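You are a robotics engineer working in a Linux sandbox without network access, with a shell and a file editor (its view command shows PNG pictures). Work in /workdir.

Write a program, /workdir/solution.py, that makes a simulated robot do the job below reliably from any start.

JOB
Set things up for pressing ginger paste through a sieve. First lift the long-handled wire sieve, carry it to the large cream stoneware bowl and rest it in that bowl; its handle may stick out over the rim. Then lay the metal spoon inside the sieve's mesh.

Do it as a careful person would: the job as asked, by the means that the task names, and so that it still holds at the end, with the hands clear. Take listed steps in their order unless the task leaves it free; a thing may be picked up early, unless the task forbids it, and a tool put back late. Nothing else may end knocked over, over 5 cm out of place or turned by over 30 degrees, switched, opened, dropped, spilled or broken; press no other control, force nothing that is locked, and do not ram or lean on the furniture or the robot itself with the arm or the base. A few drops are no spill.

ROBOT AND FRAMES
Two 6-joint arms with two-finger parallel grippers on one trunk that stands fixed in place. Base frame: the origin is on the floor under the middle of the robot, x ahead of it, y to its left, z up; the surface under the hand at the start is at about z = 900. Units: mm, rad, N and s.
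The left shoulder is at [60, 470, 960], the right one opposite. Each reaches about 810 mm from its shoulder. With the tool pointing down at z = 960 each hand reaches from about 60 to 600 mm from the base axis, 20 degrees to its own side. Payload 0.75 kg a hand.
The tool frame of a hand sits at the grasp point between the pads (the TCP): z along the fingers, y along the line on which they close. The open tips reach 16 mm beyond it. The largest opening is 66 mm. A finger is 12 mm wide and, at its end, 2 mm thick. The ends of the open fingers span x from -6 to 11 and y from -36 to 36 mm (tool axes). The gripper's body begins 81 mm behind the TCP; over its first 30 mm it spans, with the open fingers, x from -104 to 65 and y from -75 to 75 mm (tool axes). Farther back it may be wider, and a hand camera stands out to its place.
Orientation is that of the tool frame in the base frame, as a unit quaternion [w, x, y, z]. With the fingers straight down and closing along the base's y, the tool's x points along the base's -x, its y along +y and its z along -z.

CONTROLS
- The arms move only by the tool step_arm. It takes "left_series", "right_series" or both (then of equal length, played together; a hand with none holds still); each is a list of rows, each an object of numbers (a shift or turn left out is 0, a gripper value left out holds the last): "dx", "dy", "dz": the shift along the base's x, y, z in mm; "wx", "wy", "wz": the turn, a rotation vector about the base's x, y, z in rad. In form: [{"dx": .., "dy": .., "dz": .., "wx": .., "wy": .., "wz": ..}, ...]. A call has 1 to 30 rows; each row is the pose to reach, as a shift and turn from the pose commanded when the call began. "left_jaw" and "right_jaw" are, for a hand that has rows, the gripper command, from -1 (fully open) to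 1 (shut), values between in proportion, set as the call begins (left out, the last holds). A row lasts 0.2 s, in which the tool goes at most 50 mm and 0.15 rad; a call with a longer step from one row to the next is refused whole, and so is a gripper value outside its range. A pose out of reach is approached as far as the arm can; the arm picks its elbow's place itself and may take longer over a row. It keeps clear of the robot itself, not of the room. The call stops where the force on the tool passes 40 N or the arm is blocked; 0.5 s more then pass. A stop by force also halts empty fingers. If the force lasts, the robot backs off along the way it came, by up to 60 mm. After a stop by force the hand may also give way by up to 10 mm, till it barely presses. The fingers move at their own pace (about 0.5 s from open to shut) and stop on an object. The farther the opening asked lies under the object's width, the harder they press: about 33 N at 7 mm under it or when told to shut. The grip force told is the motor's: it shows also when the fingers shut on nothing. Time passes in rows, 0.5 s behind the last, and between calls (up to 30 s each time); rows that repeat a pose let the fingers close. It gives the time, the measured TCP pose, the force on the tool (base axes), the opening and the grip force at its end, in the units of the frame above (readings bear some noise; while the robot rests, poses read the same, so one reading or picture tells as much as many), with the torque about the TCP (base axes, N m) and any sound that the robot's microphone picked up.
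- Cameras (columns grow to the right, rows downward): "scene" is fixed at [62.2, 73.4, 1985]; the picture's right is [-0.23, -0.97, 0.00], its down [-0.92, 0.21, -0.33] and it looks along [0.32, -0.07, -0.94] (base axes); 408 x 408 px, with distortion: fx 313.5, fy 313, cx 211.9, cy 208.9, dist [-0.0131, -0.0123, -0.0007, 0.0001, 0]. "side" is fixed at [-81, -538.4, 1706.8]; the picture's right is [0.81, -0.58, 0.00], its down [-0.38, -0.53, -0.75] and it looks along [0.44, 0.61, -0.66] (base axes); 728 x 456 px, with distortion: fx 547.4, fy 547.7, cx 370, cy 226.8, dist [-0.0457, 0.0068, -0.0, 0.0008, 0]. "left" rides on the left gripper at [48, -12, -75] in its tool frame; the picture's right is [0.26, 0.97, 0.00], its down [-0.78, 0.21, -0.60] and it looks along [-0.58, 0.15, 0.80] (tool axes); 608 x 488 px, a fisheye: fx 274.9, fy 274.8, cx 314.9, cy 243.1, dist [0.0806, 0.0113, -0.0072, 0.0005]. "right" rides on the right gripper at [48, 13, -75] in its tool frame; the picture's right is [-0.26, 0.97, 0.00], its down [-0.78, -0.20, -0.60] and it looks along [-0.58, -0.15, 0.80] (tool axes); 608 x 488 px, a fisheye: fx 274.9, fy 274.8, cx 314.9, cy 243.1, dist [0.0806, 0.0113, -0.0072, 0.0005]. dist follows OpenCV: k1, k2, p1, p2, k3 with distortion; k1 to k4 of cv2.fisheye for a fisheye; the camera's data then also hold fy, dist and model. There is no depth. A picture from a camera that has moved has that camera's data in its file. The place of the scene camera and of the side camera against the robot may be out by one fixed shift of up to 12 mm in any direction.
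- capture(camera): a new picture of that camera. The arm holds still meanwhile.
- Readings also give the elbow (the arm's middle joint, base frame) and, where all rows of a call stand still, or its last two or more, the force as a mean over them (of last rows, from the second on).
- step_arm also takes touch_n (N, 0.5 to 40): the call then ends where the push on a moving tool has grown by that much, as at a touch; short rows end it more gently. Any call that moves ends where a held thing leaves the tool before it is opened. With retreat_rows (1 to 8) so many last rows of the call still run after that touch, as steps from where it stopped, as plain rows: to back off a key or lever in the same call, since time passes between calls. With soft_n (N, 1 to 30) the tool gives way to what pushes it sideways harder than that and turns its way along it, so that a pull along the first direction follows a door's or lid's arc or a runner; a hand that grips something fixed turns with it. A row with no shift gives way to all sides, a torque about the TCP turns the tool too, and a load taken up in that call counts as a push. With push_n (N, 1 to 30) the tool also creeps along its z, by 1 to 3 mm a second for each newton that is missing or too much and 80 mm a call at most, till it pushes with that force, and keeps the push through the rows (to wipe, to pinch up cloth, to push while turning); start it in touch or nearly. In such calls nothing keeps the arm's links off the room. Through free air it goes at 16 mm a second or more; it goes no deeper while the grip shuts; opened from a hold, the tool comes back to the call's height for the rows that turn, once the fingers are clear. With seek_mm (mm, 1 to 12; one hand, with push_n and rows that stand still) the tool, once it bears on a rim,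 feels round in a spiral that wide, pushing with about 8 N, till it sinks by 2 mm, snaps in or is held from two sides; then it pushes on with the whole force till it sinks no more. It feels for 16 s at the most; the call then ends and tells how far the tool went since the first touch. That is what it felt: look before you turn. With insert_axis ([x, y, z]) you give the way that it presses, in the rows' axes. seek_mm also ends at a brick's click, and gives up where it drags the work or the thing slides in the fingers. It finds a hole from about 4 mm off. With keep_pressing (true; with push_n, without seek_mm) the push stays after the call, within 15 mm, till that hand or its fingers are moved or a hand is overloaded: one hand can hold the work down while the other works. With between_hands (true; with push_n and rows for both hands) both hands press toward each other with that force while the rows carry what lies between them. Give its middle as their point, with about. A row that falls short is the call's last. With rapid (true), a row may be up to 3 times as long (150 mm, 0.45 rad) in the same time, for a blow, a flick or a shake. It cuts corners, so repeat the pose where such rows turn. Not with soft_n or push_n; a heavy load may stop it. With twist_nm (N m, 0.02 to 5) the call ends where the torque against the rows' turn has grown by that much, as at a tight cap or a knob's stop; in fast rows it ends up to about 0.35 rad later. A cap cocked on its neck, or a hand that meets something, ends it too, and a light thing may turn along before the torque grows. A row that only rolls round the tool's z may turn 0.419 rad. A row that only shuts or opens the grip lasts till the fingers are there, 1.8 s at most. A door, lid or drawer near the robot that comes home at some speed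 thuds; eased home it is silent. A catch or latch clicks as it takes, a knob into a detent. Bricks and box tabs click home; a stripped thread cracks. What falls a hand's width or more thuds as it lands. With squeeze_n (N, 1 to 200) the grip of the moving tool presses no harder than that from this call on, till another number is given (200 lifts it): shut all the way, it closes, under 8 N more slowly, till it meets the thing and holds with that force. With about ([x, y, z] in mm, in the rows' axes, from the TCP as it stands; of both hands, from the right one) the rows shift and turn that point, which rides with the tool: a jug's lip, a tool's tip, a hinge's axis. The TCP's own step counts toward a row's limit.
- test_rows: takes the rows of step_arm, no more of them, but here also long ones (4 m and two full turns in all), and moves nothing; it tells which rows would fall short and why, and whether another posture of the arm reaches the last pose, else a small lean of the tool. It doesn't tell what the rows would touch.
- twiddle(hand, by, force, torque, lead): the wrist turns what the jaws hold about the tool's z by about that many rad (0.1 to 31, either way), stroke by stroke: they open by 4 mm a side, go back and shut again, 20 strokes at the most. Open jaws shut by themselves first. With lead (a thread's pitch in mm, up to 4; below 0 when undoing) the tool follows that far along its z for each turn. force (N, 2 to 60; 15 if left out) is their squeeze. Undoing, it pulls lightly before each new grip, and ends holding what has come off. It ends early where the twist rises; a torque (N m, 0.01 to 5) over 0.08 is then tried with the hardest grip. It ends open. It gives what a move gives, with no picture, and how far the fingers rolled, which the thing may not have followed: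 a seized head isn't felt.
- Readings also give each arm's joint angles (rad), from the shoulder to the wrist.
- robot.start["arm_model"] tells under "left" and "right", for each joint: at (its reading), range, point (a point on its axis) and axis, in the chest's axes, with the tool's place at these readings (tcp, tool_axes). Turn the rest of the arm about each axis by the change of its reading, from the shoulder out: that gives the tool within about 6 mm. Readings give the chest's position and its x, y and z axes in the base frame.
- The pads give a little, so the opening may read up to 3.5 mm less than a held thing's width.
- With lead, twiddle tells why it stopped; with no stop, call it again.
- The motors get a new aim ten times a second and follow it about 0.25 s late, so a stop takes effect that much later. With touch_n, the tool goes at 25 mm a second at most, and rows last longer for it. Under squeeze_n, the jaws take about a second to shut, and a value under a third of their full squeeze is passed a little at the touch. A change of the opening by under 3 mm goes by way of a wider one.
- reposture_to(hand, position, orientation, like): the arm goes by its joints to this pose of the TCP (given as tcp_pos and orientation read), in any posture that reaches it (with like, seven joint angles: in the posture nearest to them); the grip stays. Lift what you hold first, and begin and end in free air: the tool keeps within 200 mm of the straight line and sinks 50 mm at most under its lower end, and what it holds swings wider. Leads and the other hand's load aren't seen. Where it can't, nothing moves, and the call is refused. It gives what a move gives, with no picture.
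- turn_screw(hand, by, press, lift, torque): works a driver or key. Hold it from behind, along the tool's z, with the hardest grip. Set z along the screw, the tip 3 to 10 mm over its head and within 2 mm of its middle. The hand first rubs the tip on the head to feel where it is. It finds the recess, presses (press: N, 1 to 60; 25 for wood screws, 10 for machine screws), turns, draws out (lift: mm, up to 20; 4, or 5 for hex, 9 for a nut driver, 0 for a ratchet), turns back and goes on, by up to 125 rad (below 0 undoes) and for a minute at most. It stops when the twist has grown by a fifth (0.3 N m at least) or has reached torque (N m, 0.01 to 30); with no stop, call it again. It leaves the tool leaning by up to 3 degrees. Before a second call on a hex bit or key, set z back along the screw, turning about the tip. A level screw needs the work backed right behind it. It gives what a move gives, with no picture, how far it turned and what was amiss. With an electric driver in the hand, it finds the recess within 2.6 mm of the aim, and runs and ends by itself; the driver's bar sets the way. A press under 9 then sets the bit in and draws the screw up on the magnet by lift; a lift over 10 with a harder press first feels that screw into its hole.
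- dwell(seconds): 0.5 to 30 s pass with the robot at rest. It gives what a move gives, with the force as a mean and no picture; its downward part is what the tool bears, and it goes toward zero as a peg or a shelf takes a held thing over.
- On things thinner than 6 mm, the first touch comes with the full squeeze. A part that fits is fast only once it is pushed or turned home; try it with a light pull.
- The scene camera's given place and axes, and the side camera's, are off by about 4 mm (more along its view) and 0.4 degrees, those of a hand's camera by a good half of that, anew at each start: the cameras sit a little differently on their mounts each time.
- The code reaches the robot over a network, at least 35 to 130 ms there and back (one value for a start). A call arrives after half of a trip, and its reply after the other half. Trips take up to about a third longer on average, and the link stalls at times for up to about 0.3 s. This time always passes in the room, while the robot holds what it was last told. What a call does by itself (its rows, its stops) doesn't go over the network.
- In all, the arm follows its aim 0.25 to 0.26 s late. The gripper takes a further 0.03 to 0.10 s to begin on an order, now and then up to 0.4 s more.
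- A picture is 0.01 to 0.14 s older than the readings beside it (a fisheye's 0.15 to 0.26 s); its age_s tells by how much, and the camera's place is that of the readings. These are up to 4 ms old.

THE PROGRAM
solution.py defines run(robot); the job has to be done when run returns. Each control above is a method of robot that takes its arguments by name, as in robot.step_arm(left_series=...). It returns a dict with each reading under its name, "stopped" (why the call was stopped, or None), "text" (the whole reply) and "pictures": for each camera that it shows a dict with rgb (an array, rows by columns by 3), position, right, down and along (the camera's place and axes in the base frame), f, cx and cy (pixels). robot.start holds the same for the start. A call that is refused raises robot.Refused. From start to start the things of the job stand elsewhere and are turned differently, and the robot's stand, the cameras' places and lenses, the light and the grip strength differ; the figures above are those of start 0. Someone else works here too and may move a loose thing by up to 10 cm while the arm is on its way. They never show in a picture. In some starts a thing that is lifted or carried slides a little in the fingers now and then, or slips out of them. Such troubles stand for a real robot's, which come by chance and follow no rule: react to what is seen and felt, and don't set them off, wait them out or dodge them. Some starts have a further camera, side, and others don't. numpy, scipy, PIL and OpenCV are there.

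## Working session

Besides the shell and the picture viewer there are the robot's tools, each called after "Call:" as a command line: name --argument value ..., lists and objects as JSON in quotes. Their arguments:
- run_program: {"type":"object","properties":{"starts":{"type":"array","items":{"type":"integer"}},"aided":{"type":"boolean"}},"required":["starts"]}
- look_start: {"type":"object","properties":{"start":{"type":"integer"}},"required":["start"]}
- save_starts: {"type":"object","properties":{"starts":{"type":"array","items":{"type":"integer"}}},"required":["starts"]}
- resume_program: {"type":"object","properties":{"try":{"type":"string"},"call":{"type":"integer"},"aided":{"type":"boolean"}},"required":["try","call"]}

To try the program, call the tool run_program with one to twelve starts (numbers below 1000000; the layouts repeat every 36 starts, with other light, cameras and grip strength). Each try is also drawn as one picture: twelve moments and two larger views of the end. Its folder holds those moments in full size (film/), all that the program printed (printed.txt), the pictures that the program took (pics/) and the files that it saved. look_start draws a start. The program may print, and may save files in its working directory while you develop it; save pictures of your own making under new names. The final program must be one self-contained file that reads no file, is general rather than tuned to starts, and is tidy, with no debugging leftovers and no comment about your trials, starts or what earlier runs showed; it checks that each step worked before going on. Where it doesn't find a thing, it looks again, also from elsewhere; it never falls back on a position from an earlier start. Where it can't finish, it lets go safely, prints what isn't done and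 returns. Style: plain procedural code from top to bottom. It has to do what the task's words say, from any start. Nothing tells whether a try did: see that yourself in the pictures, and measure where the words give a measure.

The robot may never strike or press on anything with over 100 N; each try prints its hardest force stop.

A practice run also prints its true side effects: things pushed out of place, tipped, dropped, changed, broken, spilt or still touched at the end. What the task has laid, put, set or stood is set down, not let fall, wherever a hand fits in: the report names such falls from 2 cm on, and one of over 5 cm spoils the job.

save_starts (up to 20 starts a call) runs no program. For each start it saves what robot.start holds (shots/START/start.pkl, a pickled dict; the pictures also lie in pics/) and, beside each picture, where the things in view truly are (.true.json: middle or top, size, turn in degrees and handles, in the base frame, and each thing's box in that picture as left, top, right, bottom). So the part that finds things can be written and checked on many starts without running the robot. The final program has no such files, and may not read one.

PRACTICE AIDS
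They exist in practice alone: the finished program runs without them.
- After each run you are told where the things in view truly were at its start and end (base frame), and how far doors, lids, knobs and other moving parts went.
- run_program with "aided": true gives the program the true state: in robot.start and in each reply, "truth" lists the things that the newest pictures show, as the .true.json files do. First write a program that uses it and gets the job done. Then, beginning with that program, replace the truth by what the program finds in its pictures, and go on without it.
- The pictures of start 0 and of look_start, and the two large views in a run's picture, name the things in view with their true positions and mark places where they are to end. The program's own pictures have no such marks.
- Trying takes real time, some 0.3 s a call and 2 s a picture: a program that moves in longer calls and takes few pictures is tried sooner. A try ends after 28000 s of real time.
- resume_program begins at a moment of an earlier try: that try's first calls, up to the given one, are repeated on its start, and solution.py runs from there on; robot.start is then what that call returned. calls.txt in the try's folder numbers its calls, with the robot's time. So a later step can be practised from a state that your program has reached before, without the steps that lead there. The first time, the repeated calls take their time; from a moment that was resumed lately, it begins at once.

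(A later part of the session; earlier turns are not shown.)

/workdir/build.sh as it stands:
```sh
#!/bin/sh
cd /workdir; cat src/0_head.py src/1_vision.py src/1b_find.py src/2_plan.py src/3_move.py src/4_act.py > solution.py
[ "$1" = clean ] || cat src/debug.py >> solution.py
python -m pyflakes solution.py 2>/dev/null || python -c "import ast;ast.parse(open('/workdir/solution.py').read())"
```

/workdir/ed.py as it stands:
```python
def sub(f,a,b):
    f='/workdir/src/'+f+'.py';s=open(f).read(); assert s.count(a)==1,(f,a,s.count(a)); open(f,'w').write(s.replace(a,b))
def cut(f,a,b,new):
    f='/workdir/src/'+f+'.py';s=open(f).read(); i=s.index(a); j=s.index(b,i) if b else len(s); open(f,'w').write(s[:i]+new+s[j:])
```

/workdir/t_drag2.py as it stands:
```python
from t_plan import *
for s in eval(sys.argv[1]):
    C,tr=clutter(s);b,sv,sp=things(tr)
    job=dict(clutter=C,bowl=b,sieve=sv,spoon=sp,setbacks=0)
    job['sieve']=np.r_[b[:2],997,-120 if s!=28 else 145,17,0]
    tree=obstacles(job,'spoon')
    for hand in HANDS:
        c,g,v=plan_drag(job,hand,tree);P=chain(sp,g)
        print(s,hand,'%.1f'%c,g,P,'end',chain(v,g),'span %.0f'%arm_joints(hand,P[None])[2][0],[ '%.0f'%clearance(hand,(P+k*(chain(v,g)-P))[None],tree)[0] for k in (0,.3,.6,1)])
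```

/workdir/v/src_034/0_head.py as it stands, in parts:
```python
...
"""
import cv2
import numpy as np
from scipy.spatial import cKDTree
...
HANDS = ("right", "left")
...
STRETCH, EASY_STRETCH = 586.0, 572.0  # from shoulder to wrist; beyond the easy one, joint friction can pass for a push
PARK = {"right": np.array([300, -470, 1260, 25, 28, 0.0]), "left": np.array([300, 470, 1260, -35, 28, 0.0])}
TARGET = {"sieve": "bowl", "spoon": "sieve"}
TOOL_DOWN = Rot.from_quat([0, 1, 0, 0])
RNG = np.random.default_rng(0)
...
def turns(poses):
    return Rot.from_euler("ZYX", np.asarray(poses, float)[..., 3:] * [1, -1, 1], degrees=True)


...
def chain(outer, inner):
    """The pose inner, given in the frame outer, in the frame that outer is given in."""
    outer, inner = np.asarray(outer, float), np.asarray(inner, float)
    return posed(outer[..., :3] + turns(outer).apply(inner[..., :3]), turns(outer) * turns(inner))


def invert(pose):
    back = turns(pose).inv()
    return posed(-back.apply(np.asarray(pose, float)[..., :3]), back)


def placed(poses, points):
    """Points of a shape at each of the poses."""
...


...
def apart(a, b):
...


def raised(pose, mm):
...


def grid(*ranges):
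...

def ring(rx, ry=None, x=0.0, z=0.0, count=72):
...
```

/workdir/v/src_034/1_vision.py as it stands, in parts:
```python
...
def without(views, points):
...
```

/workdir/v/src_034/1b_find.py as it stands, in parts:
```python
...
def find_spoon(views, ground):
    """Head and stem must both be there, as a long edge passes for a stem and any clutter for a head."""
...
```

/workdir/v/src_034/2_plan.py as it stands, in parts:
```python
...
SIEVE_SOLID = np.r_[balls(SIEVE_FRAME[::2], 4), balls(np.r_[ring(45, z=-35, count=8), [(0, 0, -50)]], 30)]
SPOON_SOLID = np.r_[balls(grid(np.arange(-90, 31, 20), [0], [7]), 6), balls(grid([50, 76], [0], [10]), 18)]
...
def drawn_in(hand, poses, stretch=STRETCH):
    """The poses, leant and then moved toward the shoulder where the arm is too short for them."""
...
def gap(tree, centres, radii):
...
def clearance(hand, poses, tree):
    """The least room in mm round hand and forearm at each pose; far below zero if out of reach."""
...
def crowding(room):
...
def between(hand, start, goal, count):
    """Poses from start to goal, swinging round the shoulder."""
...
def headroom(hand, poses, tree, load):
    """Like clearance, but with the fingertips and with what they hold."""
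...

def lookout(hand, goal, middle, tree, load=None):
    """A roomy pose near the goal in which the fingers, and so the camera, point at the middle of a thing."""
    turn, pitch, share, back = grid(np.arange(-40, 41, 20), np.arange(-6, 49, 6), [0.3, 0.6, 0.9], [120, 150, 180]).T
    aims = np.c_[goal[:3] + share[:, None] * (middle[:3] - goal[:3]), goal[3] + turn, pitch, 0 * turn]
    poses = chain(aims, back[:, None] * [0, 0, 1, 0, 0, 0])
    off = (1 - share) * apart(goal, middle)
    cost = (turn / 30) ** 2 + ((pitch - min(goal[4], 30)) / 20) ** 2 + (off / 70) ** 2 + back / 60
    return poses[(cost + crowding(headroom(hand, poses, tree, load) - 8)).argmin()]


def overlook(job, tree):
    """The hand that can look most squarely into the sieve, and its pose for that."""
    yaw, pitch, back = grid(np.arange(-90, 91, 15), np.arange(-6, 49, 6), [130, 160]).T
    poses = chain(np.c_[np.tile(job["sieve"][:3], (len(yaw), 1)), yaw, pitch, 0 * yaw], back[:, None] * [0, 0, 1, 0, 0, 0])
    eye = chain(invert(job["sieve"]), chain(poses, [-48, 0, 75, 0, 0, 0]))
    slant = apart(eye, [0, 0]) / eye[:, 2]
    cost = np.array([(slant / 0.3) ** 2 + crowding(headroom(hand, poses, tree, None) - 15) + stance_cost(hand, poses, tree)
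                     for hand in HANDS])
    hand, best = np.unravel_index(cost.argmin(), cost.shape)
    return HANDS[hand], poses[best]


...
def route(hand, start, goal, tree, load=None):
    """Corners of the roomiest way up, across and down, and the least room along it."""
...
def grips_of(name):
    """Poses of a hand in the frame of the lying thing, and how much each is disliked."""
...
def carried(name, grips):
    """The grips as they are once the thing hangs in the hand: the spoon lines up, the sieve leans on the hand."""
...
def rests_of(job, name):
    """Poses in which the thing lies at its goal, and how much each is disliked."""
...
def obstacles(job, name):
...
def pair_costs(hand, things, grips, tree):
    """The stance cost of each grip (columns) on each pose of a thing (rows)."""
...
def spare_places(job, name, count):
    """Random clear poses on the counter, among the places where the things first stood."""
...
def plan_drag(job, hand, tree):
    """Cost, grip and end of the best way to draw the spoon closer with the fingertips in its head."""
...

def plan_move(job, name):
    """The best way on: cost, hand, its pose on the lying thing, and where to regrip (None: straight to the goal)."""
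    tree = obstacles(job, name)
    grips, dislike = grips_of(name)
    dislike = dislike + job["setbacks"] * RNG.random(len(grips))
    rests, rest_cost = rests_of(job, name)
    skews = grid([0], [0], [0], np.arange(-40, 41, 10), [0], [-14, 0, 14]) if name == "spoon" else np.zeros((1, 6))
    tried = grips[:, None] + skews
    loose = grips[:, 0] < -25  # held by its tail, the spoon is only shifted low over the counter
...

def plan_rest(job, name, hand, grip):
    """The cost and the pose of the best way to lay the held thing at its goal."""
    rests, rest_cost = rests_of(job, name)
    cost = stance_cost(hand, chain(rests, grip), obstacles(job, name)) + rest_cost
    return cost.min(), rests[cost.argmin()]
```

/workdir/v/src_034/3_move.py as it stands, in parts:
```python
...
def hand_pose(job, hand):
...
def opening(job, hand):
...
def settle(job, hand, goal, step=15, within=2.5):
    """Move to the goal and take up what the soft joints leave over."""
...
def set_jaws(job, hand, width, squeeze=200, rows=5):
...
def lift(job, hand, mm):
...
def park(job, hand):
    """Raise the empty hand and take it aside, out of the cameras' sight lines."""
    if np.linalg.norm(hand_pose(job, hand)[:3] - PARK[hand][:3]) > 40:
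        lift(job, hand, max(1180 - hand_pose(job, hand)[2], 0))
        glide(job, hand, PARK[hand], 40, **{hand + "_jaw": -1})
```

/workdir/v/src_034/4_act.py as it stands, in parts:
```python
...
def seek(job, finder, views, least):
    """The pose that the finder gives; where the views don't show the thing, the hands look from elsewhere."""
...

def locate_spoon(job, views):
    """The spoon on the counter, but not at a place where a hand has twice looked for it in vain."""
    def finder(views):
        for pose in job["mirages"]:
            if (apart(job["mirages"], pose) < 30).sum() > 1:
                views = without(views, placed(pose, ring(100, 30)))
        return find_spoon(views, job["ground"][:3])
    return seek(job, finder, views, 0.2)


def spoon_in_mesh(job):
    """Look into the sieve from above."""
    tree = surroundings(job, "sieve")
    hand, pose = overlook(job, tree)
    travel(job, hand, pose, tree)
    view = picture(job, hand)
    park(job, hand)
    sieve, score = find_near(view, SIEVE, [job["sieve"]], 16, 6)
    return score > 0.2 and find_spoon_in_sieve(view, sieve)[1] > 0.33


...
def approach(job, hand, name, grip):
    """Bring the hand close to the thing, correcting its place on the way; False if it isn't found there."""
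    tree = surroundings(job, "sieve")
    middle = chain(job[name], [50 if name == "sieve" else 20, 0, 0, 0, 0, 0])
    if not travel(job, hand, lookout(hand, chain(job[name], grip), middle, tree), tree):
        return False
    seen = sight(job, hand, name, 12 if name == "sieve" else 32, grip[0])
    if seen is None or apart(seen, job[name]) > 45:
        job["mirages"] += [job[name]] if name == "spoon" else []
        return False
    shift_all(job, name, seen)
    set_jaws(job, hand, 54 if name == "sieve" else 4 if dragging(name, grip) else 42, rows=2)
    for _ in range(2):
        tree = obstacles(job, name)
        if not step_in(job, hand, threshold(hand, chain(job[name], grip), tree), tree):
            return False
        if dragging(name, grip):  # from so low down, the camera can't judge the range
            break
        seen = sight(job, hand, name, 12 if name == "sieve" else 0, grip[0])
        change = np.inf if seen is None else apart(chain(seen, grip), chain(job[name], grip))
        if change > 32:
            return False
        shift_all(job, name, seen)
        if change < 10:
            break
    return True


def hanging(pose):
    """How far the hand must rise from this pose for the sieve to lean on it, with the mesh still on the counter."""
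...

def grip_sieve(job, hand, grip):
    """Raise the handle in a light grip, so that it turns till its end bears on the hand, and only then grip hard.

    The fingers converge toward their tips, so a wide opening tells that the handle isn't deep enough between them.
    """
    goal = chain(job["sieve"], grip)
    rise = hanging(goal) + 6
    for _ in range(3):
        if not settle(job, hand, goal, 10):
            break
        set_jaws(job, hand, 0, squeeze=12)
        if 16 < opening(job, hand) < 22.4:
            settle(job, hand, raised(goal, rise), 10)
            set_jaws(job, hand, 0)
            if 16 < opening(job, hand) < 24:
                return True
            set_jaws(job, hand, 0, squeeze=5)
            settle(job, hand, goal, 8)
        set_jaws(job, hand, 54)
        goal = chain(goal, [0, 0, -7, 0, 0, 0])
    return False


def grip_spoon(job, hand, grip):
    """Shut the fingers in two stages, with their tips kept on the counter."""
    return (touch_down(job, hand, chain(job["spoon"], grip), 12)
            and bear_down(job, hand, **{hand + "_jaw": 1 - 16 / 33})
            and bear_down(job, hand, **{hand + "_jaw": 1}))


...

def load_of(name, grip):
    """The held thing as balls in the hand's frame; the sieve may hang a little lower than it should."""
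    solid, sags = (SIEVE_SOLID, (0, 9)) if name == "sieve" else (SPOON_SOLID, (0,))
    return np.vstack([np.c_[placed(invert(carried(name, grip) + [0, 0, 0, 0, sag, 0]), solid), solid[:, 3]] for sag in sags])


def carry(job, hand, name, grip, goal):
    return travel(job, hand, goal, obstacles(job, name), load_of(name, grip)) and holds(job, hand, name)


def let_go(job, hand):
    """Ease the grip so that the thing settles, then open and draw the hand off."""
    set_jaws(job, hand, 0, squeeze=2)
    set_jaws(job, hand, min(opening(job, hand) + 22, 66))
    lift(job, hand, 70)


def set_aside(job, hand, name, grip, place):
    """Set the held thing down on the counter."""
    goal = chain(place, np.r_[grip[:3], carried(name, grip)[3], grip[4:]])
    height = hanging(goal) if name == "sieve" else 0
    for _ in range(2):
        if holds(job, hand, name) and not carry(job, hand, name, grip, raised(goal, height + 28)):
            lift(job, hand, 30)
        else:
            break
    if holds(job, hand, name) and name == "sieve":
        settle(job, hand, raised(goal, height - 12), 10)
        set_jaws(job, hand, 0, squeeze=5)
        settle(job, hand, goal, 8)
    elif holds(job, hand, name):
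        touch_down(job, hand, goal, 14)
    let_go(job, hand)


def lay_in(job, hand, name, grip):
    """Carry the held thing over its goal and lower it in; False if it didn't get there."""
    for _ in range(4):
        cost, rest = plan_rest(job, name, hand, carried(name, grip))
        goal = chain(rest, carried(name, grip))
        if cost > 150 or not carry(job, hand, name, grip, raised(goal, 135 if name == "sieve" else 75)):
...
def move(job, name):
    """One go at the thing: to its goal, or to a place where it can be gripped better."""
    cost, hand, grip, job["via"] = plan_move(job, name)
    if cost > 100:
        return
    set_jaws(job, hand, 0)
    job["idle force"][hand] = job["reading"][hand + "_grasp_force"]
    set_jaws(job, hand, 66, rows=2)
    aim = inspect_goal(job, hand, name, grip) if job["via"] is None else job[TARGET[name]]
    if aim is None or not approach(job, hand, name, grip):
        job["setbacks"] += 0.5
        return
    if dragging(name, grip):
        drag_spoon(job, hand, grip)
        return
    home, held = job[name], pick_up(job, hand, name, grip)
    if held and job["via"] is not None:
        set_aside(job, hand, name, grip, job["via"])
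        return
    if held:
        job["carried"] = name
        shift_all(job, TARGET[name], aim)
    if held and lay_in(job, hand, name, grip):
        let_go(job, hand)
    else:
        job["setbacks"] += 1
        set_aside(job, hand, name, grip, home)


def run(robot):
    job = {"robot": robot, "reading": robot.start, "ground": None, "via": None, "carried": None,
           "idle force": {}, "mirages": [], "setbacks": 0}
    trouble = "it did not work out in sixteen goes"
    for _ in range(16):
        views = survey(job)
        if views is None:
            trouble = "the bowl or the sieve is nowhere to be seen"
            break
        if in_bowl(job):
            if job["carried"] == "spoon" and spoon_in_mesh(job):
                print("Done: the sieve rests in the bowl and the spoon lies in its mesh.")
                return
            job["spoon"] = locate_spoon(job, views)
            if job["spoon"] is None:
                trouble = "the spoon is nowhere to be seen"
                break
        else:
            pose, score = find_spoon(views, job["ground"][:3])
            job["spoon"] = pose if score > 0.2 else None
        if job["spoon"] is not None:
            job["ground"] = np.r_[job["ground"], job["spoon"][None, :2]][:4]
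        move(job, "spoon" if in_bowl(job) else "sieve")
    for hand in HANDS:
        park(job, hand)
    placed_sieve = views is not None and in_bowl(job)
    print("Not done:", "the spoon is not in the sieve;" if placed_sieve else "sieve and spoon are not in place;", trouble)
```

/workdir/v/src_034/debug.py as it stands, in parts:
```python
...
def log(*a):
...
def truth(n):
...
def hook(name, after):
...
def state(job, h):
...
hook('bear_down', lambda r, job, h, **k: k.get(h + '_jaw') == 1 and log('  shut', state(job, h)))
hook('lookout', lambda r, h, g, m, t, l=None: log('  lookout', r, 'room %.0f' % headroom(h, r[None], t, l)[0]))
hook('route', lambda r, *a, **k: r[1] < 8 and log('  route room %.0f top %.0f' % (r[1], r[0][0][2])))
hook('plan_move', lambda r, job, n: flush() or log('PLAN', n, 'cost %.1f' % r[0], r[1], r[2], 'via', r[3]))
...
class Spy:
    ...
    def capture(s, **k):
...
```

View /workdir/v/a.png

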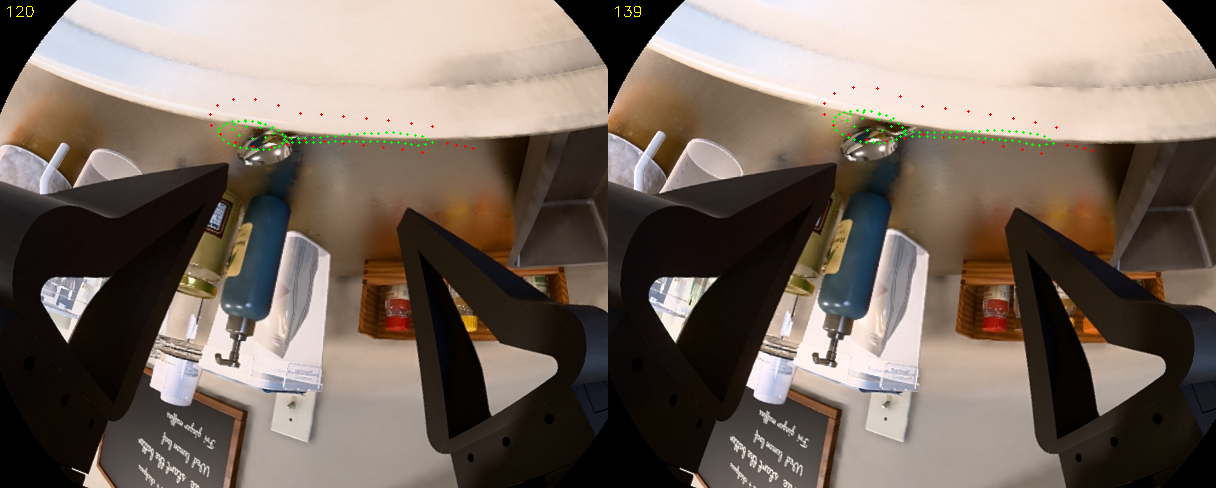

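```bash
cd /workdir && cat > /tmp/e.py <<'EOF'
from ed import *
cut('2_plan','def lookout(','def overlook(','''def lookout(hand, goal, middle, tree, marks=None):
    """A roomy pose near the goal in which the camera points at the middle of a thing, with nothing hiding the marks."""
    turn, pitch, share, back = grid(np.arange(-40, 41, 20), np.arange(-6, 49, 6), [0.3, 0.6, 0.9], [90, 120, 150, 180]).T
    aims = np.c_[goal[:3] + share[:, None] * (middle[:3] - goal[:3]), goal[3] + turn, pitch, 0 * turn]
    ideal = chain(aims, back[:, None] * [0, 0, 1, 0, 0, 0])
    poses = drawn_in(hand, ideal)
    cost = (turn / 30) ** 2 + ((pitch - min(goal[4], 30)) / 20) ** 2 + np.abs(back - 120) / np.where(back < 120, 10, 60)
    cost += ((1 - share) * apart(goal, middle) / 70) ** 2 + (apart(poses, ideal) / 15) ** 2
    cost += 12 * (turns(poses) * turns(ideal).inv()).magnitude() + crowding(headroom(hand, poses, tree, None) - 8)
    if marks is not None:
        sight_lines = np.linspace(chain(poses, EYE)[:, None, :3], marks, 20, axis=1).reshape(len(poses), -1, 3)
        cost += crowding(gap(tree, sight_lines, 18))
    return poses[cost.argmin()]


''')
sub('2_plan','chain(poses, [-48, 0, 75, 0, 0, 0]))','chain(poses, EYE))')
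sub('0_head','TARGET = {','EYE = np.array([-48, 0, 75, 0, 0, 0.0])\nTARGET = {')

cut('2_plan','def plan_move(','def plan_rest(','''def load_of(name, grip):
    """The held thing as balls in the hand's frame; the sieve may hang a little lower than it should."""
    solid, sags = (SIEVE_SOLID, (0, 9)) if name == "sieve" else (SPOON_SOLID, (0,))
    poses = [invert(carried(name, grip) + [0, 0, 0, 0, sag, 0]) for sag in sags]
    return np.vstack([np.c_[placed(pose, solid), solid[:, 3]] for pose in poses])


def set_down_pose(name, grip, place):
    """The pose of the hand when the thing that it holds lies at that place."""
    return chain(place, np.r_[grip[:3], carried(name, grip)[3], grip[4:]])


def passage_cost(job, name, hand, grip, place, tree):
    """Low if there is a roomy way from the thing to the place, and up from there."""
    height = 90 if name == "sieve" else 35
    start, end = raised(chain(job[name], grip), height), raised(set_down_pose(name, grip, place), height)
    way_up = between(hand, end, raised(end, 80), 3)
    return crowding(route(hand, start, end, tree, load_of(name, grip))[1] + 6) + crowding(clearance(hand, way_up, tree).min() + 6)


def plan_move(job, name):
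    """The best way on: cost, hand, its pose on the lying thing, and where to regrip (None: straight to the goal)."""
    tree = obstacles(job, name)
    grips, dislike = grips_of(name)
    rests, rest_cost = rests_of(job, name)
    skews = grid([0], [0], [0], np.arange(-40, 41, 10), [0], [-14, 0, 14]) if name == "spoon" else np.zeros((1, 6))
    tried = grips[:, None] + skews
    loose = grips[:, 0] < -25  # held by its tail, the spoon is only shifted low over the counter
    pick, picked, finish, options = {}, {}, {}, []
    for hand in HANDS:
        cost = pair_costs(hand, job[name][None], tried.reshape(-1, 6), tree).reshape(len(grips), -1)
        cost += (skews[:, 3] / 24) ** 2 + (skews[:, 5] / 16) ** 2
        pick[hand] = cost.min(1) + dislike + job["setbacks"][hand, name] * (1 + RNG.random(len(grips)))
        picked[hand] = tried[np.arange(len(grips)), cost.argmin(1)]
        finish[hand] = (pair_costs(hand, rests, carried(name, grips), tree) + rest_cost[:, None]).min(0) + 40 * loose
        total = pick[hand] + finish[hand]
        options.append((total.min(), hand, picked[hand][total.argmin()], None))
    places = spare_places(job, name, 2500)[:1200]
    if min(option[0] for option in options) > 5 and len(places):
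        onward = np.full(len(places), np.inf)
        for hand in HANDS:
            good = np.argsort(finish[hand] + dislike)[:40]
            cost = pair_costs(hand, places, grips[good], tree) + (finish[hand] + dislike)[good]
            onward = np.minimum(onward, cost.min(1))
        places, onward = places[np.argsort(onward)[:300]], np.sort(onward)[:300]
        for hand in HANDS:
            good = np.argsort(pick[hand])[:50]
            total = pair_costs(hand, places, grips[good], tree) + pick[hand][good] + onward[:, None] + 2.5
            for best in np.argsort(total.min(1))[:20]:
                grip = picked[hand][good[total[best].argmin()]]
                cost = total[best].min() + passage_cost(job, name, hand, grip, places[best], tree)
                options.append((cost, hand, grip, places[best]))
            if name == "spoon":
                cost, grip, via = plan_drag(job, hand, tree)
                options.append((cost + onward.min() + 6 + job["setbacks"][hand, name], hand, grip, via))
    return min(options, key=lambda option: option[0])


''')
cut('4_act','def load_of(','def carry(','')
sub('4_act','    goal = chain(place, np.r_[grip[:3], carried(name, grip)[3], grip[4:]])\n','    goal = set_down_pose(name, grip, place)\n')
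sub('4_act','''        job["setbacks"] += 0.5''','''        job["setbacks"][hand, name] += 1''')
sub('4_act','''        job["setbacks"] += 1''','''        job["setbacks"][hand, name] += 1''')
sub('4_act','"setbacks": 0}','"setbacks": Counter()}')
sub('0_head','import cv2\n','from collections import Counter\n\nimport cv2\n')
sub('4_act','[1] > 0.33\n','[1] > 0.28\n')
cut('4_act','def locate_spoon(','def spoon_in_mesh(','''def locate_spoon(job, views):
    """The spoon on the counter; a weak likeness doesn't count where a hand has twice looked for it in vain."""
    def finder(views):
        pose, score = find_spoon(views, job["ground"][:3])
        vain = [place for place in job["mirages"] if (apart(job["mirages"], place) < 30).sum() > 1]
        if score > 0.33 or not vain:
            return pose, score
        for place in vain:
            views = without(views, placed(place, ring(100, 30)))
        return find_spoon(views, job["ground"][:3])
    return seek(job, finder, views, 0.2)


''')
sub('4_act','''    if not travel(job, hand, lookout(hand, chain(job[name], grip), middle, tree), tree):''','''    marks = placed(job[name], SPOON_SOLID[[1, 4, 7]]) if name == "spoon" else None
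    if not travel(job, hand, lookout(hand, chain(job[name], grip), middle, tree, marks), tree):''')
cut('4_act','    goal = chain(job["sieve"], grip)\n    rise','def grip_spoon','''    goal = chain(job["sieve"], grip)
    rise = hanging(goal) + 6
    for _ in range(3):
        if not settle(job, hand, goal, 10):
            break
        set_jaws(job, hand, 0, squeeze=12)
        goal = np.r_[hand_pose(job, hand)[:3], goal[3:]]
        if 16 < opening(job, hand) < 23:
            settle(job, hand, raised(goal, rise), 10)
            set_jaws(job, hand, 0)
            if 16 < opening(job, hand) < 24:
                return True
            set_jaws(job, hand, 0, squeeze=5)
            settle(job, hand, goal, 8)
        set_jaws(job, hand, 54)
        goal = chain(goal, [0, 0, -8, 0, 0, 0])
    return False


''')
sub('3_move','''        lift(job, hand, max(1180 - hand_pose(job, hand)[2], 0))
''','''        x, y, z, yaw, pitch, roll = hand_pose(job, hand)
        top = np.array([[x, y, max(z, 1180), yaw, min(pitch, 35), roll]])
        settle(job, hand, drawn_in(hand, top, EASY_STRETCH)[0], 15, within=20)
''')
sub('debug',"hook('lookout', lambda r, h, g, m, t, l=None: log('  lookout', r, 'room %.0f' % headroom(h, r[None], t, l)[0]))","hook('lookout', lambda r, h, g, m, t, l=None: log('  lookout', r, 'room %.0f' % headroom(h, r[None], t, None)[0]))")
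sub('debug',"hook('route', lambda r, *a, **k: r[1] < 8 and log('  route room %.0f top %.0f' % (r[1], r[0][0][2])))",
"""_travel = travel
def travel(job, h, goal, tree, load=None):
    r = route(h, hand_pose(job, h), goal, tree, load)
    if r[1] < 8: log('  route room %.0f top %.0f' % (r[1], r[0][0][2]))
    return _travel(job, h, goal, tree, load)""")
EOF
python /tmp/e.py 2>&1 || (cp /tmp/e.py e_tmp.py; python e_tmp.py; rm e_tmp.py); ./build.sh; cat t_plan.py | head -30
```

```text
import sys,time
from dl import *
from lib0 import load
np.set_printoptions(suppress=True,precision=0,linewidth=190)
def cyl(x,y,r,top): return np.vstack([ring(q,z=z,count=max(6,int(q/1.5)))+[x,y,0] for z in np.arange(top,899,-12) for q in ([r] if z<top else np.arange(r,0,-12))])
def clutter(s):
    d,tr=load(s);m=np.array(tr['batter tub']['centre'][:2])-[73,-305] if 'batter tub' in tr else np.array(tr['yellow citrus reamer']['centre'][:2])-[174,-107]
    P=[cyl(73,-305,92,1108),cyl(73,-215,20,1108),cyl(174,-107,62,1030),cyl(174,-107,25,1055),cyl(110,-68,15,1020),cyl(294,-23,37,1028),cyl(328,40,32,1060),cyl(328,40,18,1100),cyl(269,-156,45,994),
       grid(np.arange(190,431,12),np.arange(310,441,12),[940,965]),grid(np.arange(370,480,12),np.arange(-110,50,12),np.arange(900,1101,25))]
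    return np.vstack(P)+[*m,0],tr
def things(tr):
    b=np.r_[tr['stoneware mixing bowl']['centre'][:2],1025,0,0,0]
    y=tr['sieve']['yaw'];m=np.array(tr['sieve']['centre'][:2])-63*np.array([np.cos(np.radians(y)),np.sin(np.radians(y))])
    return b,np.r_[m,980,y,-6.3,0],np.r_[tr['spoon']['centre'][:2],900,tr['spoon']['yaw'],0,0]
if __name__=='__main__':
  for s in range(36):
    C,tr=clutter(s);b,sv,sp=things(tr)
    tree=cKDTree(np.vstack([C,placed(b,BOWL_WALL)]))
    out='%2d'%s
    for hand in HANDS:
        G=grid([118],[0],[0],[0,180],np.arange(-20,52,4),[0])
        r=clearance(hand,chain(sv,G),tree)
        out+=' | '+hand[0]+' sieve '+''.join(' %d:[%d,%d]'%(f,G[(r>12)&(G[:,3]==f),4].min(),G[(r>12)&(G[:,3]==f),4].max()) for f in(0,180) if ((r>12)&(G[:,3]==f)).any())
    print(out)
    for hand in HANDS:
        G=grid([-80,-60,-40,-20,0,15],[0],[15],np.r_[np.arange(-30,31,10),180+np.arange(-30,31,10)],np.arange(-8,49,4),[0])
        r=clearance(hand,chain(sp,G),tree);i=np.argmax(np.minimum(r,30)-abs(wrap(2*G[:,3]))*.05)
        print('      spoon',hand,'n',(r>12).sum(),'fwd',((r>12)&(G[:,3]<90)).sum(),'best %.0f'%r[i],G[i])
```

```bash
cd /workdir && sed -i 's/setbacks=0/setbacks=Counter()/' t_plan2.py t_drag2.py && export OMP_NUM_THREADS=1 && time python t_plan2.py "[2,3,6,14,15,19,22,28,35,12]" | grep -v "sieve [0-9.]* .*-> rest"
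```

```text
 2 D=707 13.4s
   spoon 10.9 right s10 y0 t24 room 29 -> VIA [ 420. -125.  -78.]
   spoon 5.8 left s0 y30 t52 room 11 -> rest [160. -28.   8.] hand [1000.   30.    8.    0.] room 21
 3 D=871 4.3s
   sieve 2.8 right s116 y180 t22 room 33 -> VIA [455.   1. 179.]
   spoon 1.6 left s0 y-10 t48 room 28 -> rest [180. -28.   0.] hand [1000.  -20.    3.   -0.] room 28
 6 D=626 2.5s
   spoon 3.9 right s-12 y-10 t52 room 23 -> rest [180. -20.  -0.] hand [1005.   50.   15.   -0.] room 26
14 D=707 18.6s
   spoon 17.2 right s0 y10 t52 room 30 -> VIA [ 417. -229.   74.]
   spoon 11.4 right s10 y-10 t24 room 27 -> VIA [ 425. -116.  -67.]
   spoon 5.2 left s-12 y20 t52 room 13 -> rest [160. -20.   7.] hand [1005.   32.   16.    0.] room 23
15 D=714 17.1s
   spoon 10.3 right s62 y-100 t56 room 27 -> VIA [553. -65. 155.]
   spoon 6.1 right s0 y200 t44 room 35 -> VIA [414. -83. -63.]
   spoon 1.0 left s10 y0 t32 room 24 -> rest [170. -28.   4.] hand [993.  48. -13.  -0.] room 37
19 D=730 2.9s
   spoon 1.7 left s10 y10 t32 room 27 -> rest [160. -28.   8.] hand [993.  40. -12.  -0.] room 34
22 D=725 18.0s
   spoon 7.6 right s61 y-119 t52 room 37 -> VIA [531. -65. 162.]
   spoon 5.0 right s10 y190 t40 room 38 -> VIA [ 351.  -75. -106.]
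   spoon 0.9 left s10 y0 t32 room 22 -> rest [170. -28.   4.] hand [993.  48. -13.  -0.] room 37
28 D=793 19.2s
   sieve 3.3 right s116 y180 t22 room 33 -> VIA [474. -20. 173.]
   spoon 13.0 right s76 y123 t56 room 28 -> VIA [505.  72. -86.]
   spoon 6.6 right s59 y117 t56 room 38 -> VIA [412. -26. -83.]
   spoon 1.8 left s10 y10 t16 room 25 -> rest [160. -20.   7.] hand [992. -58. -20.   0.] room 27
35 D=806 4.8s
   sieve 2.9 right s116 y180 t22 room 33 -> VIA [412.  -8. 179.]
   spoon 1.8 left s0 y-10 t48 room 23 -> rest [-180.  -28.   -0.] hand [1000.  -30.    3.    0.] room 28
12 D=684 10.6s
   spoon 4.2 right s10 y180 t40 room 38 -> VIA [ 371. -103.  -71.]
   spoon 1.0 left s10 y0 t32 room 22 -> rest [160. -28.   8.] hand [993.  35. -12.  -0.] room 34
real	0m58.756s
user	1m49.986s
sys	0m0.808s
```

```bash
cd /workdir && cat mkprobe.sh; cat p6.py | head -30; awk '$2>150 && $2<172' runs/034_start136/calls.txt
```

```text
#!/bin/sh
# mkprobe.sh file : library + debug hooks + probe's run
cd /workdir; cat src/0_head.py src/1_vision.py src/1b_find.py src/2_plan.py src/3_move.py src/4_act.py $1 src/debug.py > solution.py
STRETCH=603.
drawn_in.__defaults__=(603.,)
def run(robot):
    job={'robot':robot,'reading':robot.start};h='right'
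    set_jaws(job,h,4)
    glide(job,h,np.array([500,-40,1100,52,45,0.]))
    for pitch,far,force in ((52,0,4),(52,10,4),(52,20,4),(56,25,4),(52,26,6)):
        robot.capture(camera='scene');sp=truth('spoon')*[1,1,1,1,0,0]
        head=chain(sp,[63,0,0,0,0,0]);a=bearing(h,head)
        if apart(head,SHOULDER[h])<700: break
        tip=chain(np.r_[head[:3],a,0,0],[far,0,6,8,pitch,0]);g=chain(tip,[6,0,16,0,0,0])
        settle(job,h,raised(g,45)+[-15,-15,0,0,0,0]);ok=touch_down(job,h,g,18)
        robot.capture(camera=h);robot.capture(camera='scene')
        print(pitch,far,'goal',g,'span',arm_joints(h,g[None])[2],ok,state(job,h),'spoon',sp,'->',truth('spoon'))
        ok=play(job,h,hand_pose(job,h)+np.linspace(0,1,13)[1:,None]*[-45,-45,0,0,-8,0],push_n=force,insert_axis=[0,0,-1])
        robot.capture(camera='scene');print('    ',ok,state(job,h),truth('spoon'))
        lift(job,h,45)
93 150.3 s step_arm
94 151.2 s step_arm
95 152.2 s step_arm
96 153.8 s step_arm
97 154.8 s step_arm
98 156.7 s step_arm
99 158.7 s step_arm
100 160.7 s step_arm
101 162.2 s step_arm
102 164.4 s step_arm
103 166.4 s step_arm
104 168.4 s step_arm
105 170.4 s step_arm
106 170.4 s capture
107 170.5 s capture
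```

```bash
cd /workdir && cat > p7.py <<'EOF'
def run(robot):
    job={'robot':robot,'reading':robot.start};h='left'
    def rep(w):
        robot.capture(camera=h);print(w,state(job,h),truth('sieve'))
    rep('start')
    set_jaws(job,h,0,squeeze=2);rep('sq2')
    set_jaws(job,h,opening(job,h)+3.2,squeeze=2);rep('+3')
    set_jaws(job,h,opening(job,h)+22);rep('open')
    lift(job,h,70);rep('up')
EOF
./mkprobe.sh p7.py
```

```text
(no output)
```

Call:
resume_program --try "034_start136" --call 100 --aided true

```text
start 136: the program ran to its end; ended at 169 s after 9 calls; force stops 0; side effects: sieve was let fall 3 cm into its place; picture: runs/035_start136/film.png
truly, at the start (base frame, mm): sieve middle [400.0, -80.0, 946.0], turned -90.0 degrees; stoneware mixing bowl middle [450.0, 220.0, 962.0], turned -90.0 degrees; spoon middle [635.0, 99.0, 909.0], turned -87.0 degrees; batter tub lid middle [473.0, -385.0, 1105.0], turned -90.0 degrees; batter tub middle [473.0, -385.0, 1003.0], turned -90.0 degrees; spare tub lid middle [627.0, -559.0, 1107.0], turned -90.0 degrees; spare tub middle [627.0, -562.0, 1004.0], turned -90.0 degrees; yellow citrus reamer middle [574.0, -187.0, 1030.0], turned -90.0 degrees; juicer cup middle [566.0, -186.0, 961.0], turned -90.0 degrees
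truly, at the end (base frame, mm): sieve middle [377.0, 270.0, 990.0], turned 148.0 degrees; stoneware mixing bowl middle [449.0, 221.0, 962.0], turned -93.0 degrees; spoon middle [635.0, 99.0, 909.0], turned -87.0 degrees; batter tub lid middle [473.0, -385.0, 1105.0], turned -90.0 degrees; batter tub middle [473.0, -385.0, 1003.0], turned -90.0 degrees; spare tub lid middle [627.0, -559.0, 1107.0], turned -90.0 degrees; loaf tin middle [710.0, 300.0, 935.0], turned -6.0 degrees; spare tub middle [627.0, -562.0, 1004.0], turned -90.0 degrees
truly, parts that move: hand soap pump slides from 0 (shut) to 12 (open) mm: -0 at the start, -0 to -0 on the way, -0 at the end; front lid clip turns from 0 (shut) to 110 (open) degrees: 0 at the start, 0 to 0 on the way, 0 at the end
start t161 l [ 353.  284. 1044.  -29.   21.    0.] w20.2 g10 F[0. 0. 5.] [ 441.  238. 1030.  151.   18.    6.]
sq2 t162 l [ 353.  284. 1045.  -29.   21.    0.] w20.6 g4 F[-2.  1.  3.] [ 441.  238. 1030.  151.   18.    6.]
+3 t165 l [ 352.  283. 1045.  -30.   21.   -0.] w25.9 g3 F[ 0. -2.  3.] [439. 234. 996. 149.  17.   4.]
open t167 l [ 352.  282. 1045.  -30.   22.   -0.] w48.0 g0 F[ 1. -1.  1.] [440. 235. 996. 149.  17.   5.]
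up t169 l [ 351.  285. 1110.  -30.   21.   -0.] w48.0 g0 F[-11.   5.  -9.] [440. 235. 996. 149.  17.   5.]
```

```bash
cd /workdir && sed -i "s/opening(job,h)+3.2,squeeze=2);rep('+3')/opening(job,h)+0.6,squeeze=2);rep('+0.6')/" p7.py && ./mkprobe.sh p7.py
```

```text
(no output)
```

Call:
resume_program --try "034_start136" --call 100 --aided true

```text
start 136: the program ran to its end; ended at 169 s after 9 calls; force stops 0; side effects: sieve was let fall 3 cm into its place; picture: runs/036_start136/film.png
truly, at the start (base frame, mm): sieve middle [400.0, -80.0, 946.0], turned -90.0 degrees; stoneware mixing bowl middle [450.0, 220.0, 962.0], turned -90.0 degrees; spoon middle [635.0, 99.0, 909.0], turned -87.0 degrees; batter tub lid middle [473.0, -385.0, 1105.0], turned -90.0 degrees; batter tub middle [473.0, -385.0, 1003.0], turned -90.0 degrees; spare tub lid middle [627.0, -559.0, 1107.0], turned -90.0 degrees; spare tub middle [627.0, -562.0, 1004.0], turned -90.0 degrees; yellow citrus reamer middle [574.0, -187.0, 1030.0], turned -90.0 degrees; juicer cup middle [566.0, -186.0, 961.0], turned -90.0 degrees
truly, at the end (base frame, mm): sieve middle [379.0, 271.0, 990.0], turned 147.0 degrees; stoneware mixing bowl middle [450.0, 222.0, 962.0], turned -93.0 degrees; spoon middle [635.0, 99.0, 909.0], turned -87.0 degrees; batter tub lid middle [473.0, -385.0, 1105.0], turned -90.0 degrees; batter tub middle [473.0, -385.0, 1003.0], turned -90.0 degrees; spare tub lid middle [627.0, -559.0, 1107.0], turned -90.0 degrees; loaf tin middle [710.0, 300.0, 935.0], turned -6.0 degrees; spare tub middle [627.0, -562.0, 1004.0], turned -90.0 degrees
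start t161 l [ 353.  284. 1044.  -29.   21.    0.] w20.2 g10 F[0. 0. 5.] [ 441.  238. 1030.  151.   18.    6.]
sq2 t162 l [ 353.  284. 1045.  -29.   21.    0.] w20.6 g4 F[-2.  1.  3.] [ 441.  238. 1030.  151.   18.    6.]
+0.6 t165 l [ 352.  283. 1045.  -30.   21.   -0.] w25.8 g3 F[ 1. -0.  3.] [440. 234. 996. 149.  17.   4.]
open t167 l [ 352.  282. 1045.  -30.   22.   -0.] w47.7 g0 F[ 1. -1.  3.] [439. 233. 996. 147.  17.   1.]
up t169 l [ 351.  284. 1110.  -30.   21.   -0.] w47.9 g0 F[-11.   5.  -9.] [439. 233. 996. 147.  17.   1.]
```

```bash
cd /workdir && cat > e_tmp.py <<'EOF'
from ed import *
cut('4_act','def grip_sieve(','def grip_spoon','''def grip_sieve(job, hand, grip):
    """Raise the handle in a light grip, so that it turns till its end bears on the hand, and only then grip hard.

    The fingers converge toward their tips, so the opening tells how deep the handle lies between them:
    too shallow and it slips out, too deep and the tips meet the bowl before the sieve does.
    """
    goal = chain(job["sieve"], grip)
    rise = hanging(goal) + 6
    for narrowest, widest in ((20.8, 23), (20.5, 23.1), (16, 23.5)):
        if not settle(job, hand, goal, 10):
            break
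        set_jaws(job, hand, 0, squeeze=12)
        goal = np.r_[hand_pose(job, hand)[:3], goal[3:]]
        deeper = -6 if 16 < opening(job, hand) <= narrowest else 8
        if narrowest < opening(job, hand) < widest:
            settle(job, hand, raised(goal, rise), 10)
            set_jaws(job, hand, 0)
            if 16 < opening(job, hand) < 24:
                return True
            set_jaws(job, hand, 0, squeeze=5)
            settle(job, hand, goal, 8)
        set_jaws(job, hand, 54)
        goal = chain(goal, [0, 0, -deeper, 0, 0, 0])
    return False


''')
EOF
python e_tmp.py; ./build.sh
```

```text
(no output)
```

Call:
run_program --starts '[122,136,130,110]' --aided true

```text
start 122: the program ran to its end; ended at 338 s after 181 calls; force stops 0; side effects: none; picture: runs/037_start122/film.png
truly, at the start (base frame, mm): sieve middle [400.0, -180.0, 946.0], turned -90.0 degrees; stoneware mixing bowl middle [450.0, 120.0, 962.0], turned -90.0 degrees; spoon middle [642.0, -52.0, 909.0], turned 5.0 degrees; batter tub lid middle [473.0, -485.0, 1105.0], turned -90.0 degrees; batter tub middle [473.0, -485.0, 1003.0], turned -90.0 degrees; yellow citrus reamer middle [574.0, -287.0, 1030.0], turned -90.0 degrees; spare tub lid middle [627.0, -659.0, 1107.0], turned -90.0 degrees; juicer cup middle [566.0, -286.0, 961.0], turned -90.0 degrees; spare tub middle [627.0, -662.0, 1004.0], turned -90.0 degrees
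truly, at the end (base frame, mm): sieve middle [466.0, 47.0, 992.0], turned -96.0 degrees; stoneware mixing bowl middle [462.0, 138.0, 962.0], turned -92.0 degrees; spoon middle [426.0, 107.0, 974.0], turned 17.0 degrees; batter tub lid middle [473.0, -485.0, 1105.0], turned -90.0 degrees; batter tub middle [473.0, -485.0, 1003.0], turned -90.0 degrees; spare tub lid middle [627.0, -659.0, 1107.0], turned -90.0 degrees; yellow citrus reamer middle [574.0, -287.0, 1030.0], turned -90.0 degrees
truly, parts that move: hand soap pump slides from 0 (shut) to 12 (open) mm: -0 at the start, -0 to -0 on the way, -0 at the end; front lid clip turns from 0 (shut) to 110 (open) degrees: 0 at the start, 0 to 0 on the way, 0 at the end; left lid clip turns from 0 (shut) to 110 (open) degrees: 0 at the start, 0 to 0 on the way, 0 at the end
Done: the sieve rests in the bowl and the spoon lies in its mesh.

start 136: the program ran to its end; ended at 1018 s after 484 calls; force stops 15, the hardest at 42 N; side effects: none; picture: runs/037_start136/film.png
truly, at the start (base frame, mm): sieve middle [400.0, -80.0, 946.0], turned -90.0 degrees; stoneware mixing bowl middle [450.0, 220.0, 962.0], turned -90.0 degrees; spoon middle [635.0, 99.0, 909.0], turned -87.0 degrees; batter tub lid middle [473.0, -385.0, 1105.0], turned -90.0 degrees; batter tub middle [473.0, -385.0, 1003.0], turned -90.0 degrees; spare tub lid middle [627.0, -559.0, 1107.0], turned -90.0 degrees; spare tub middle [627.0, -562.0, 1004.0], turned -90.0 degrees; yellow citrus reamer middle [574.0, -187.0, 1030.0], turned -90.0 degrees; juicer cup middle [566.0, -186.0, 961.0], turned -90.0 degrees
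truly, at the end (base frame, mm): sieve middle [418.0, 228.0, 988.0], turned 160.0 degrees; stoneware mixing bowl middle [494.0, 215.0, 962.0], turned -111.0 degrees; spoon middle [634.0, 102.0, 909.0], turned -78.0 degrees; batter tub lid middle [473.0, -385.0, 1105.0], turned -90.0 degrees; batter tub middle [473.0, -385.0, 1003.0], turned -90.0 degrees; spare tub lid middle [627.0, -559.0, 1107.0], turned -90.0 degrees; spare tub middle [627.0, -562.0, 1004.0], turned -90.0 degrees
truly, parts that move: hand soap pump slides from 0 (shut) to 12 (open) mm: -0 at the start, -0 to -0 on the way, -0 at the end; front lid clip turns from 0 (shut) to 110 (open) degrees: 0 at the start, 0 to 0 on the way, 0 at the end; left lid clip turns from 0 (shut) to 110 (open) degrees: 0 at the start, 0 to 0 on the way, 0 at the end; right lid clip turns from 0 (shut) to 110 (open) degrees: 0 at the start, 0 to 0 on the way, 0 at the end
Not done: the spoon is not in the sieve; it did not work out in sixteen goes

start 130: the program ran to its end; ended at 342 s after 168 calls; force stops 1, the hardest at 40 N; side effects: none; picture: runs/037_start130/film.png
truly, at the start (base frame, mm): sieve middle [350.0, -130.0, 946.0], turned -90.0 degrees; stoneware mixing bowl middle [400.0, 170.0, 962.0], turned -90.0 degrees; spoon middle [641.0, 9.0, 909.0], turned 163.0 degrees; batter tub lid middle [423.0, -435.0, 1105.0], turned -90.0 degrees; batter tub middle [423.0, -435.0, 1003.0], turned -90.0 degrees; spare tub lid middle [577.0, -609.0, 1107.0], turned -90.0 degrees; spare tub middle [577.0, -612.0, 1004.0], turned -90.0 degrees; yellow citrus reamer middle [524.0, -237.0, 1030.0], turned -90.0 degrees; juicer cup middle [516.0, -236.0, 961.0], turned -90.0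 degrees; steel milk jug middle [619.0, -286.0, 947.0], turned -150.0 degrees
truly, at the end (base frame, mm): sieve middle [355.0, 95.0, 990.0], turned -127.0 degrees; stoneware mixing bowl middle [401.0, 170.0, 962.0], turned -88.0 degrees; spoon middle [365.0, 130.0, 987.0], turned 64.0 degrees; batter tub lid middle [423.0, -435.0, 1105.0], turned -90.0 degrees; batter tub middle [423.0, -435.0, 1003.0], turned -90.0 degrees; spare tub lid middle [577.0, -609.0, 1107.0], turned -90.0 degrees; yellow citrus reamer middle [524.0, -237.0, 1030.0], turned -90.0 degrees; spare tub middle [577.0, -612.0, 1004.0], turned -90.0 degrees
truly, parts that move: hand soap pump slides from 0 (shut) to 12 (open) mm: -0 at the start, -0 to -0 on the way, -0 at the end; front lid clip turns from 0 (shut) to 110 (open) degrees: 0 at the start, 0 to 0 on the way, 0 at the end; left lid clip turns from 0 (shut) to 110 (open) degrees: 0 at the start, 0 to 0 on the way, 0 at the end
Done: the sieve rests in the bowl and the spoon lies in its mesh.

start 110: the program ran to its end; ended at 296 s after 162 calls; force stops 0; side effects: none; picture: runs/037_start110/film.png
truly, at the start (base frame, mm): sieve middle [400.0, -180.0, 946.0], turned -90.0 degrees; stoneware mixing bowl middle [450.0, 120.0, 962.0], turned -90.0 degrees; spoon middle [569.0, -116.0, 909.0], turned 63.0 degrees; batter tub lid middle [473.0, -485.0, 1105.0], turned -90.0 degrees; yellow citrus reamer middle [574.0, -287.0, 1030.0], turned -90.0 degrees; juicer cup middle [566.0, -287.0, 961.0], turned -90.0 degrees; batter tub middle [473.0, -485.0, 1003.0], turned -90.0 degrees
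truly, at the end (base frame, mm): sieve middle [442.0, 67.0, 990.0], turned -105.0 degrees; stoneware mixing bowl middle [467.0, 150.0, 962.0], turned -82.0 degrees; spoon middle [429.0, 112.0, 985.0], turned 22.0 degrees; batter tub lid middle [473.0, -485.0, 1105.0], turned -90.0 degrees; batter tub middle [473.0, -485.0, 1003.0], turned -90.0 degrees; spare tub lid middle [627.0, -659.0, 1107.0], turned -90.0 degrees; yellow citrus reamer middle [574.0, -287.0, 1030.0], turned -90.0 degrees
truly, parts that move: hand soap pump slides from 0 (shut) to 12 (open) mm: -0 at the start, -0 to -0 on the way, -0 at the end; front lid clip turns from 0 (shut) to 110 (open) degrees: 0 at the start, 0 to 0 on the way, 0 at the end; left lid clip turns from 0 (shut) to 110 (open) degrees: 0 at the start, 0 to 0 on the way, 0 at the end
Done: the sieve rests in the bowl and the spoon lies in its mesh.
```

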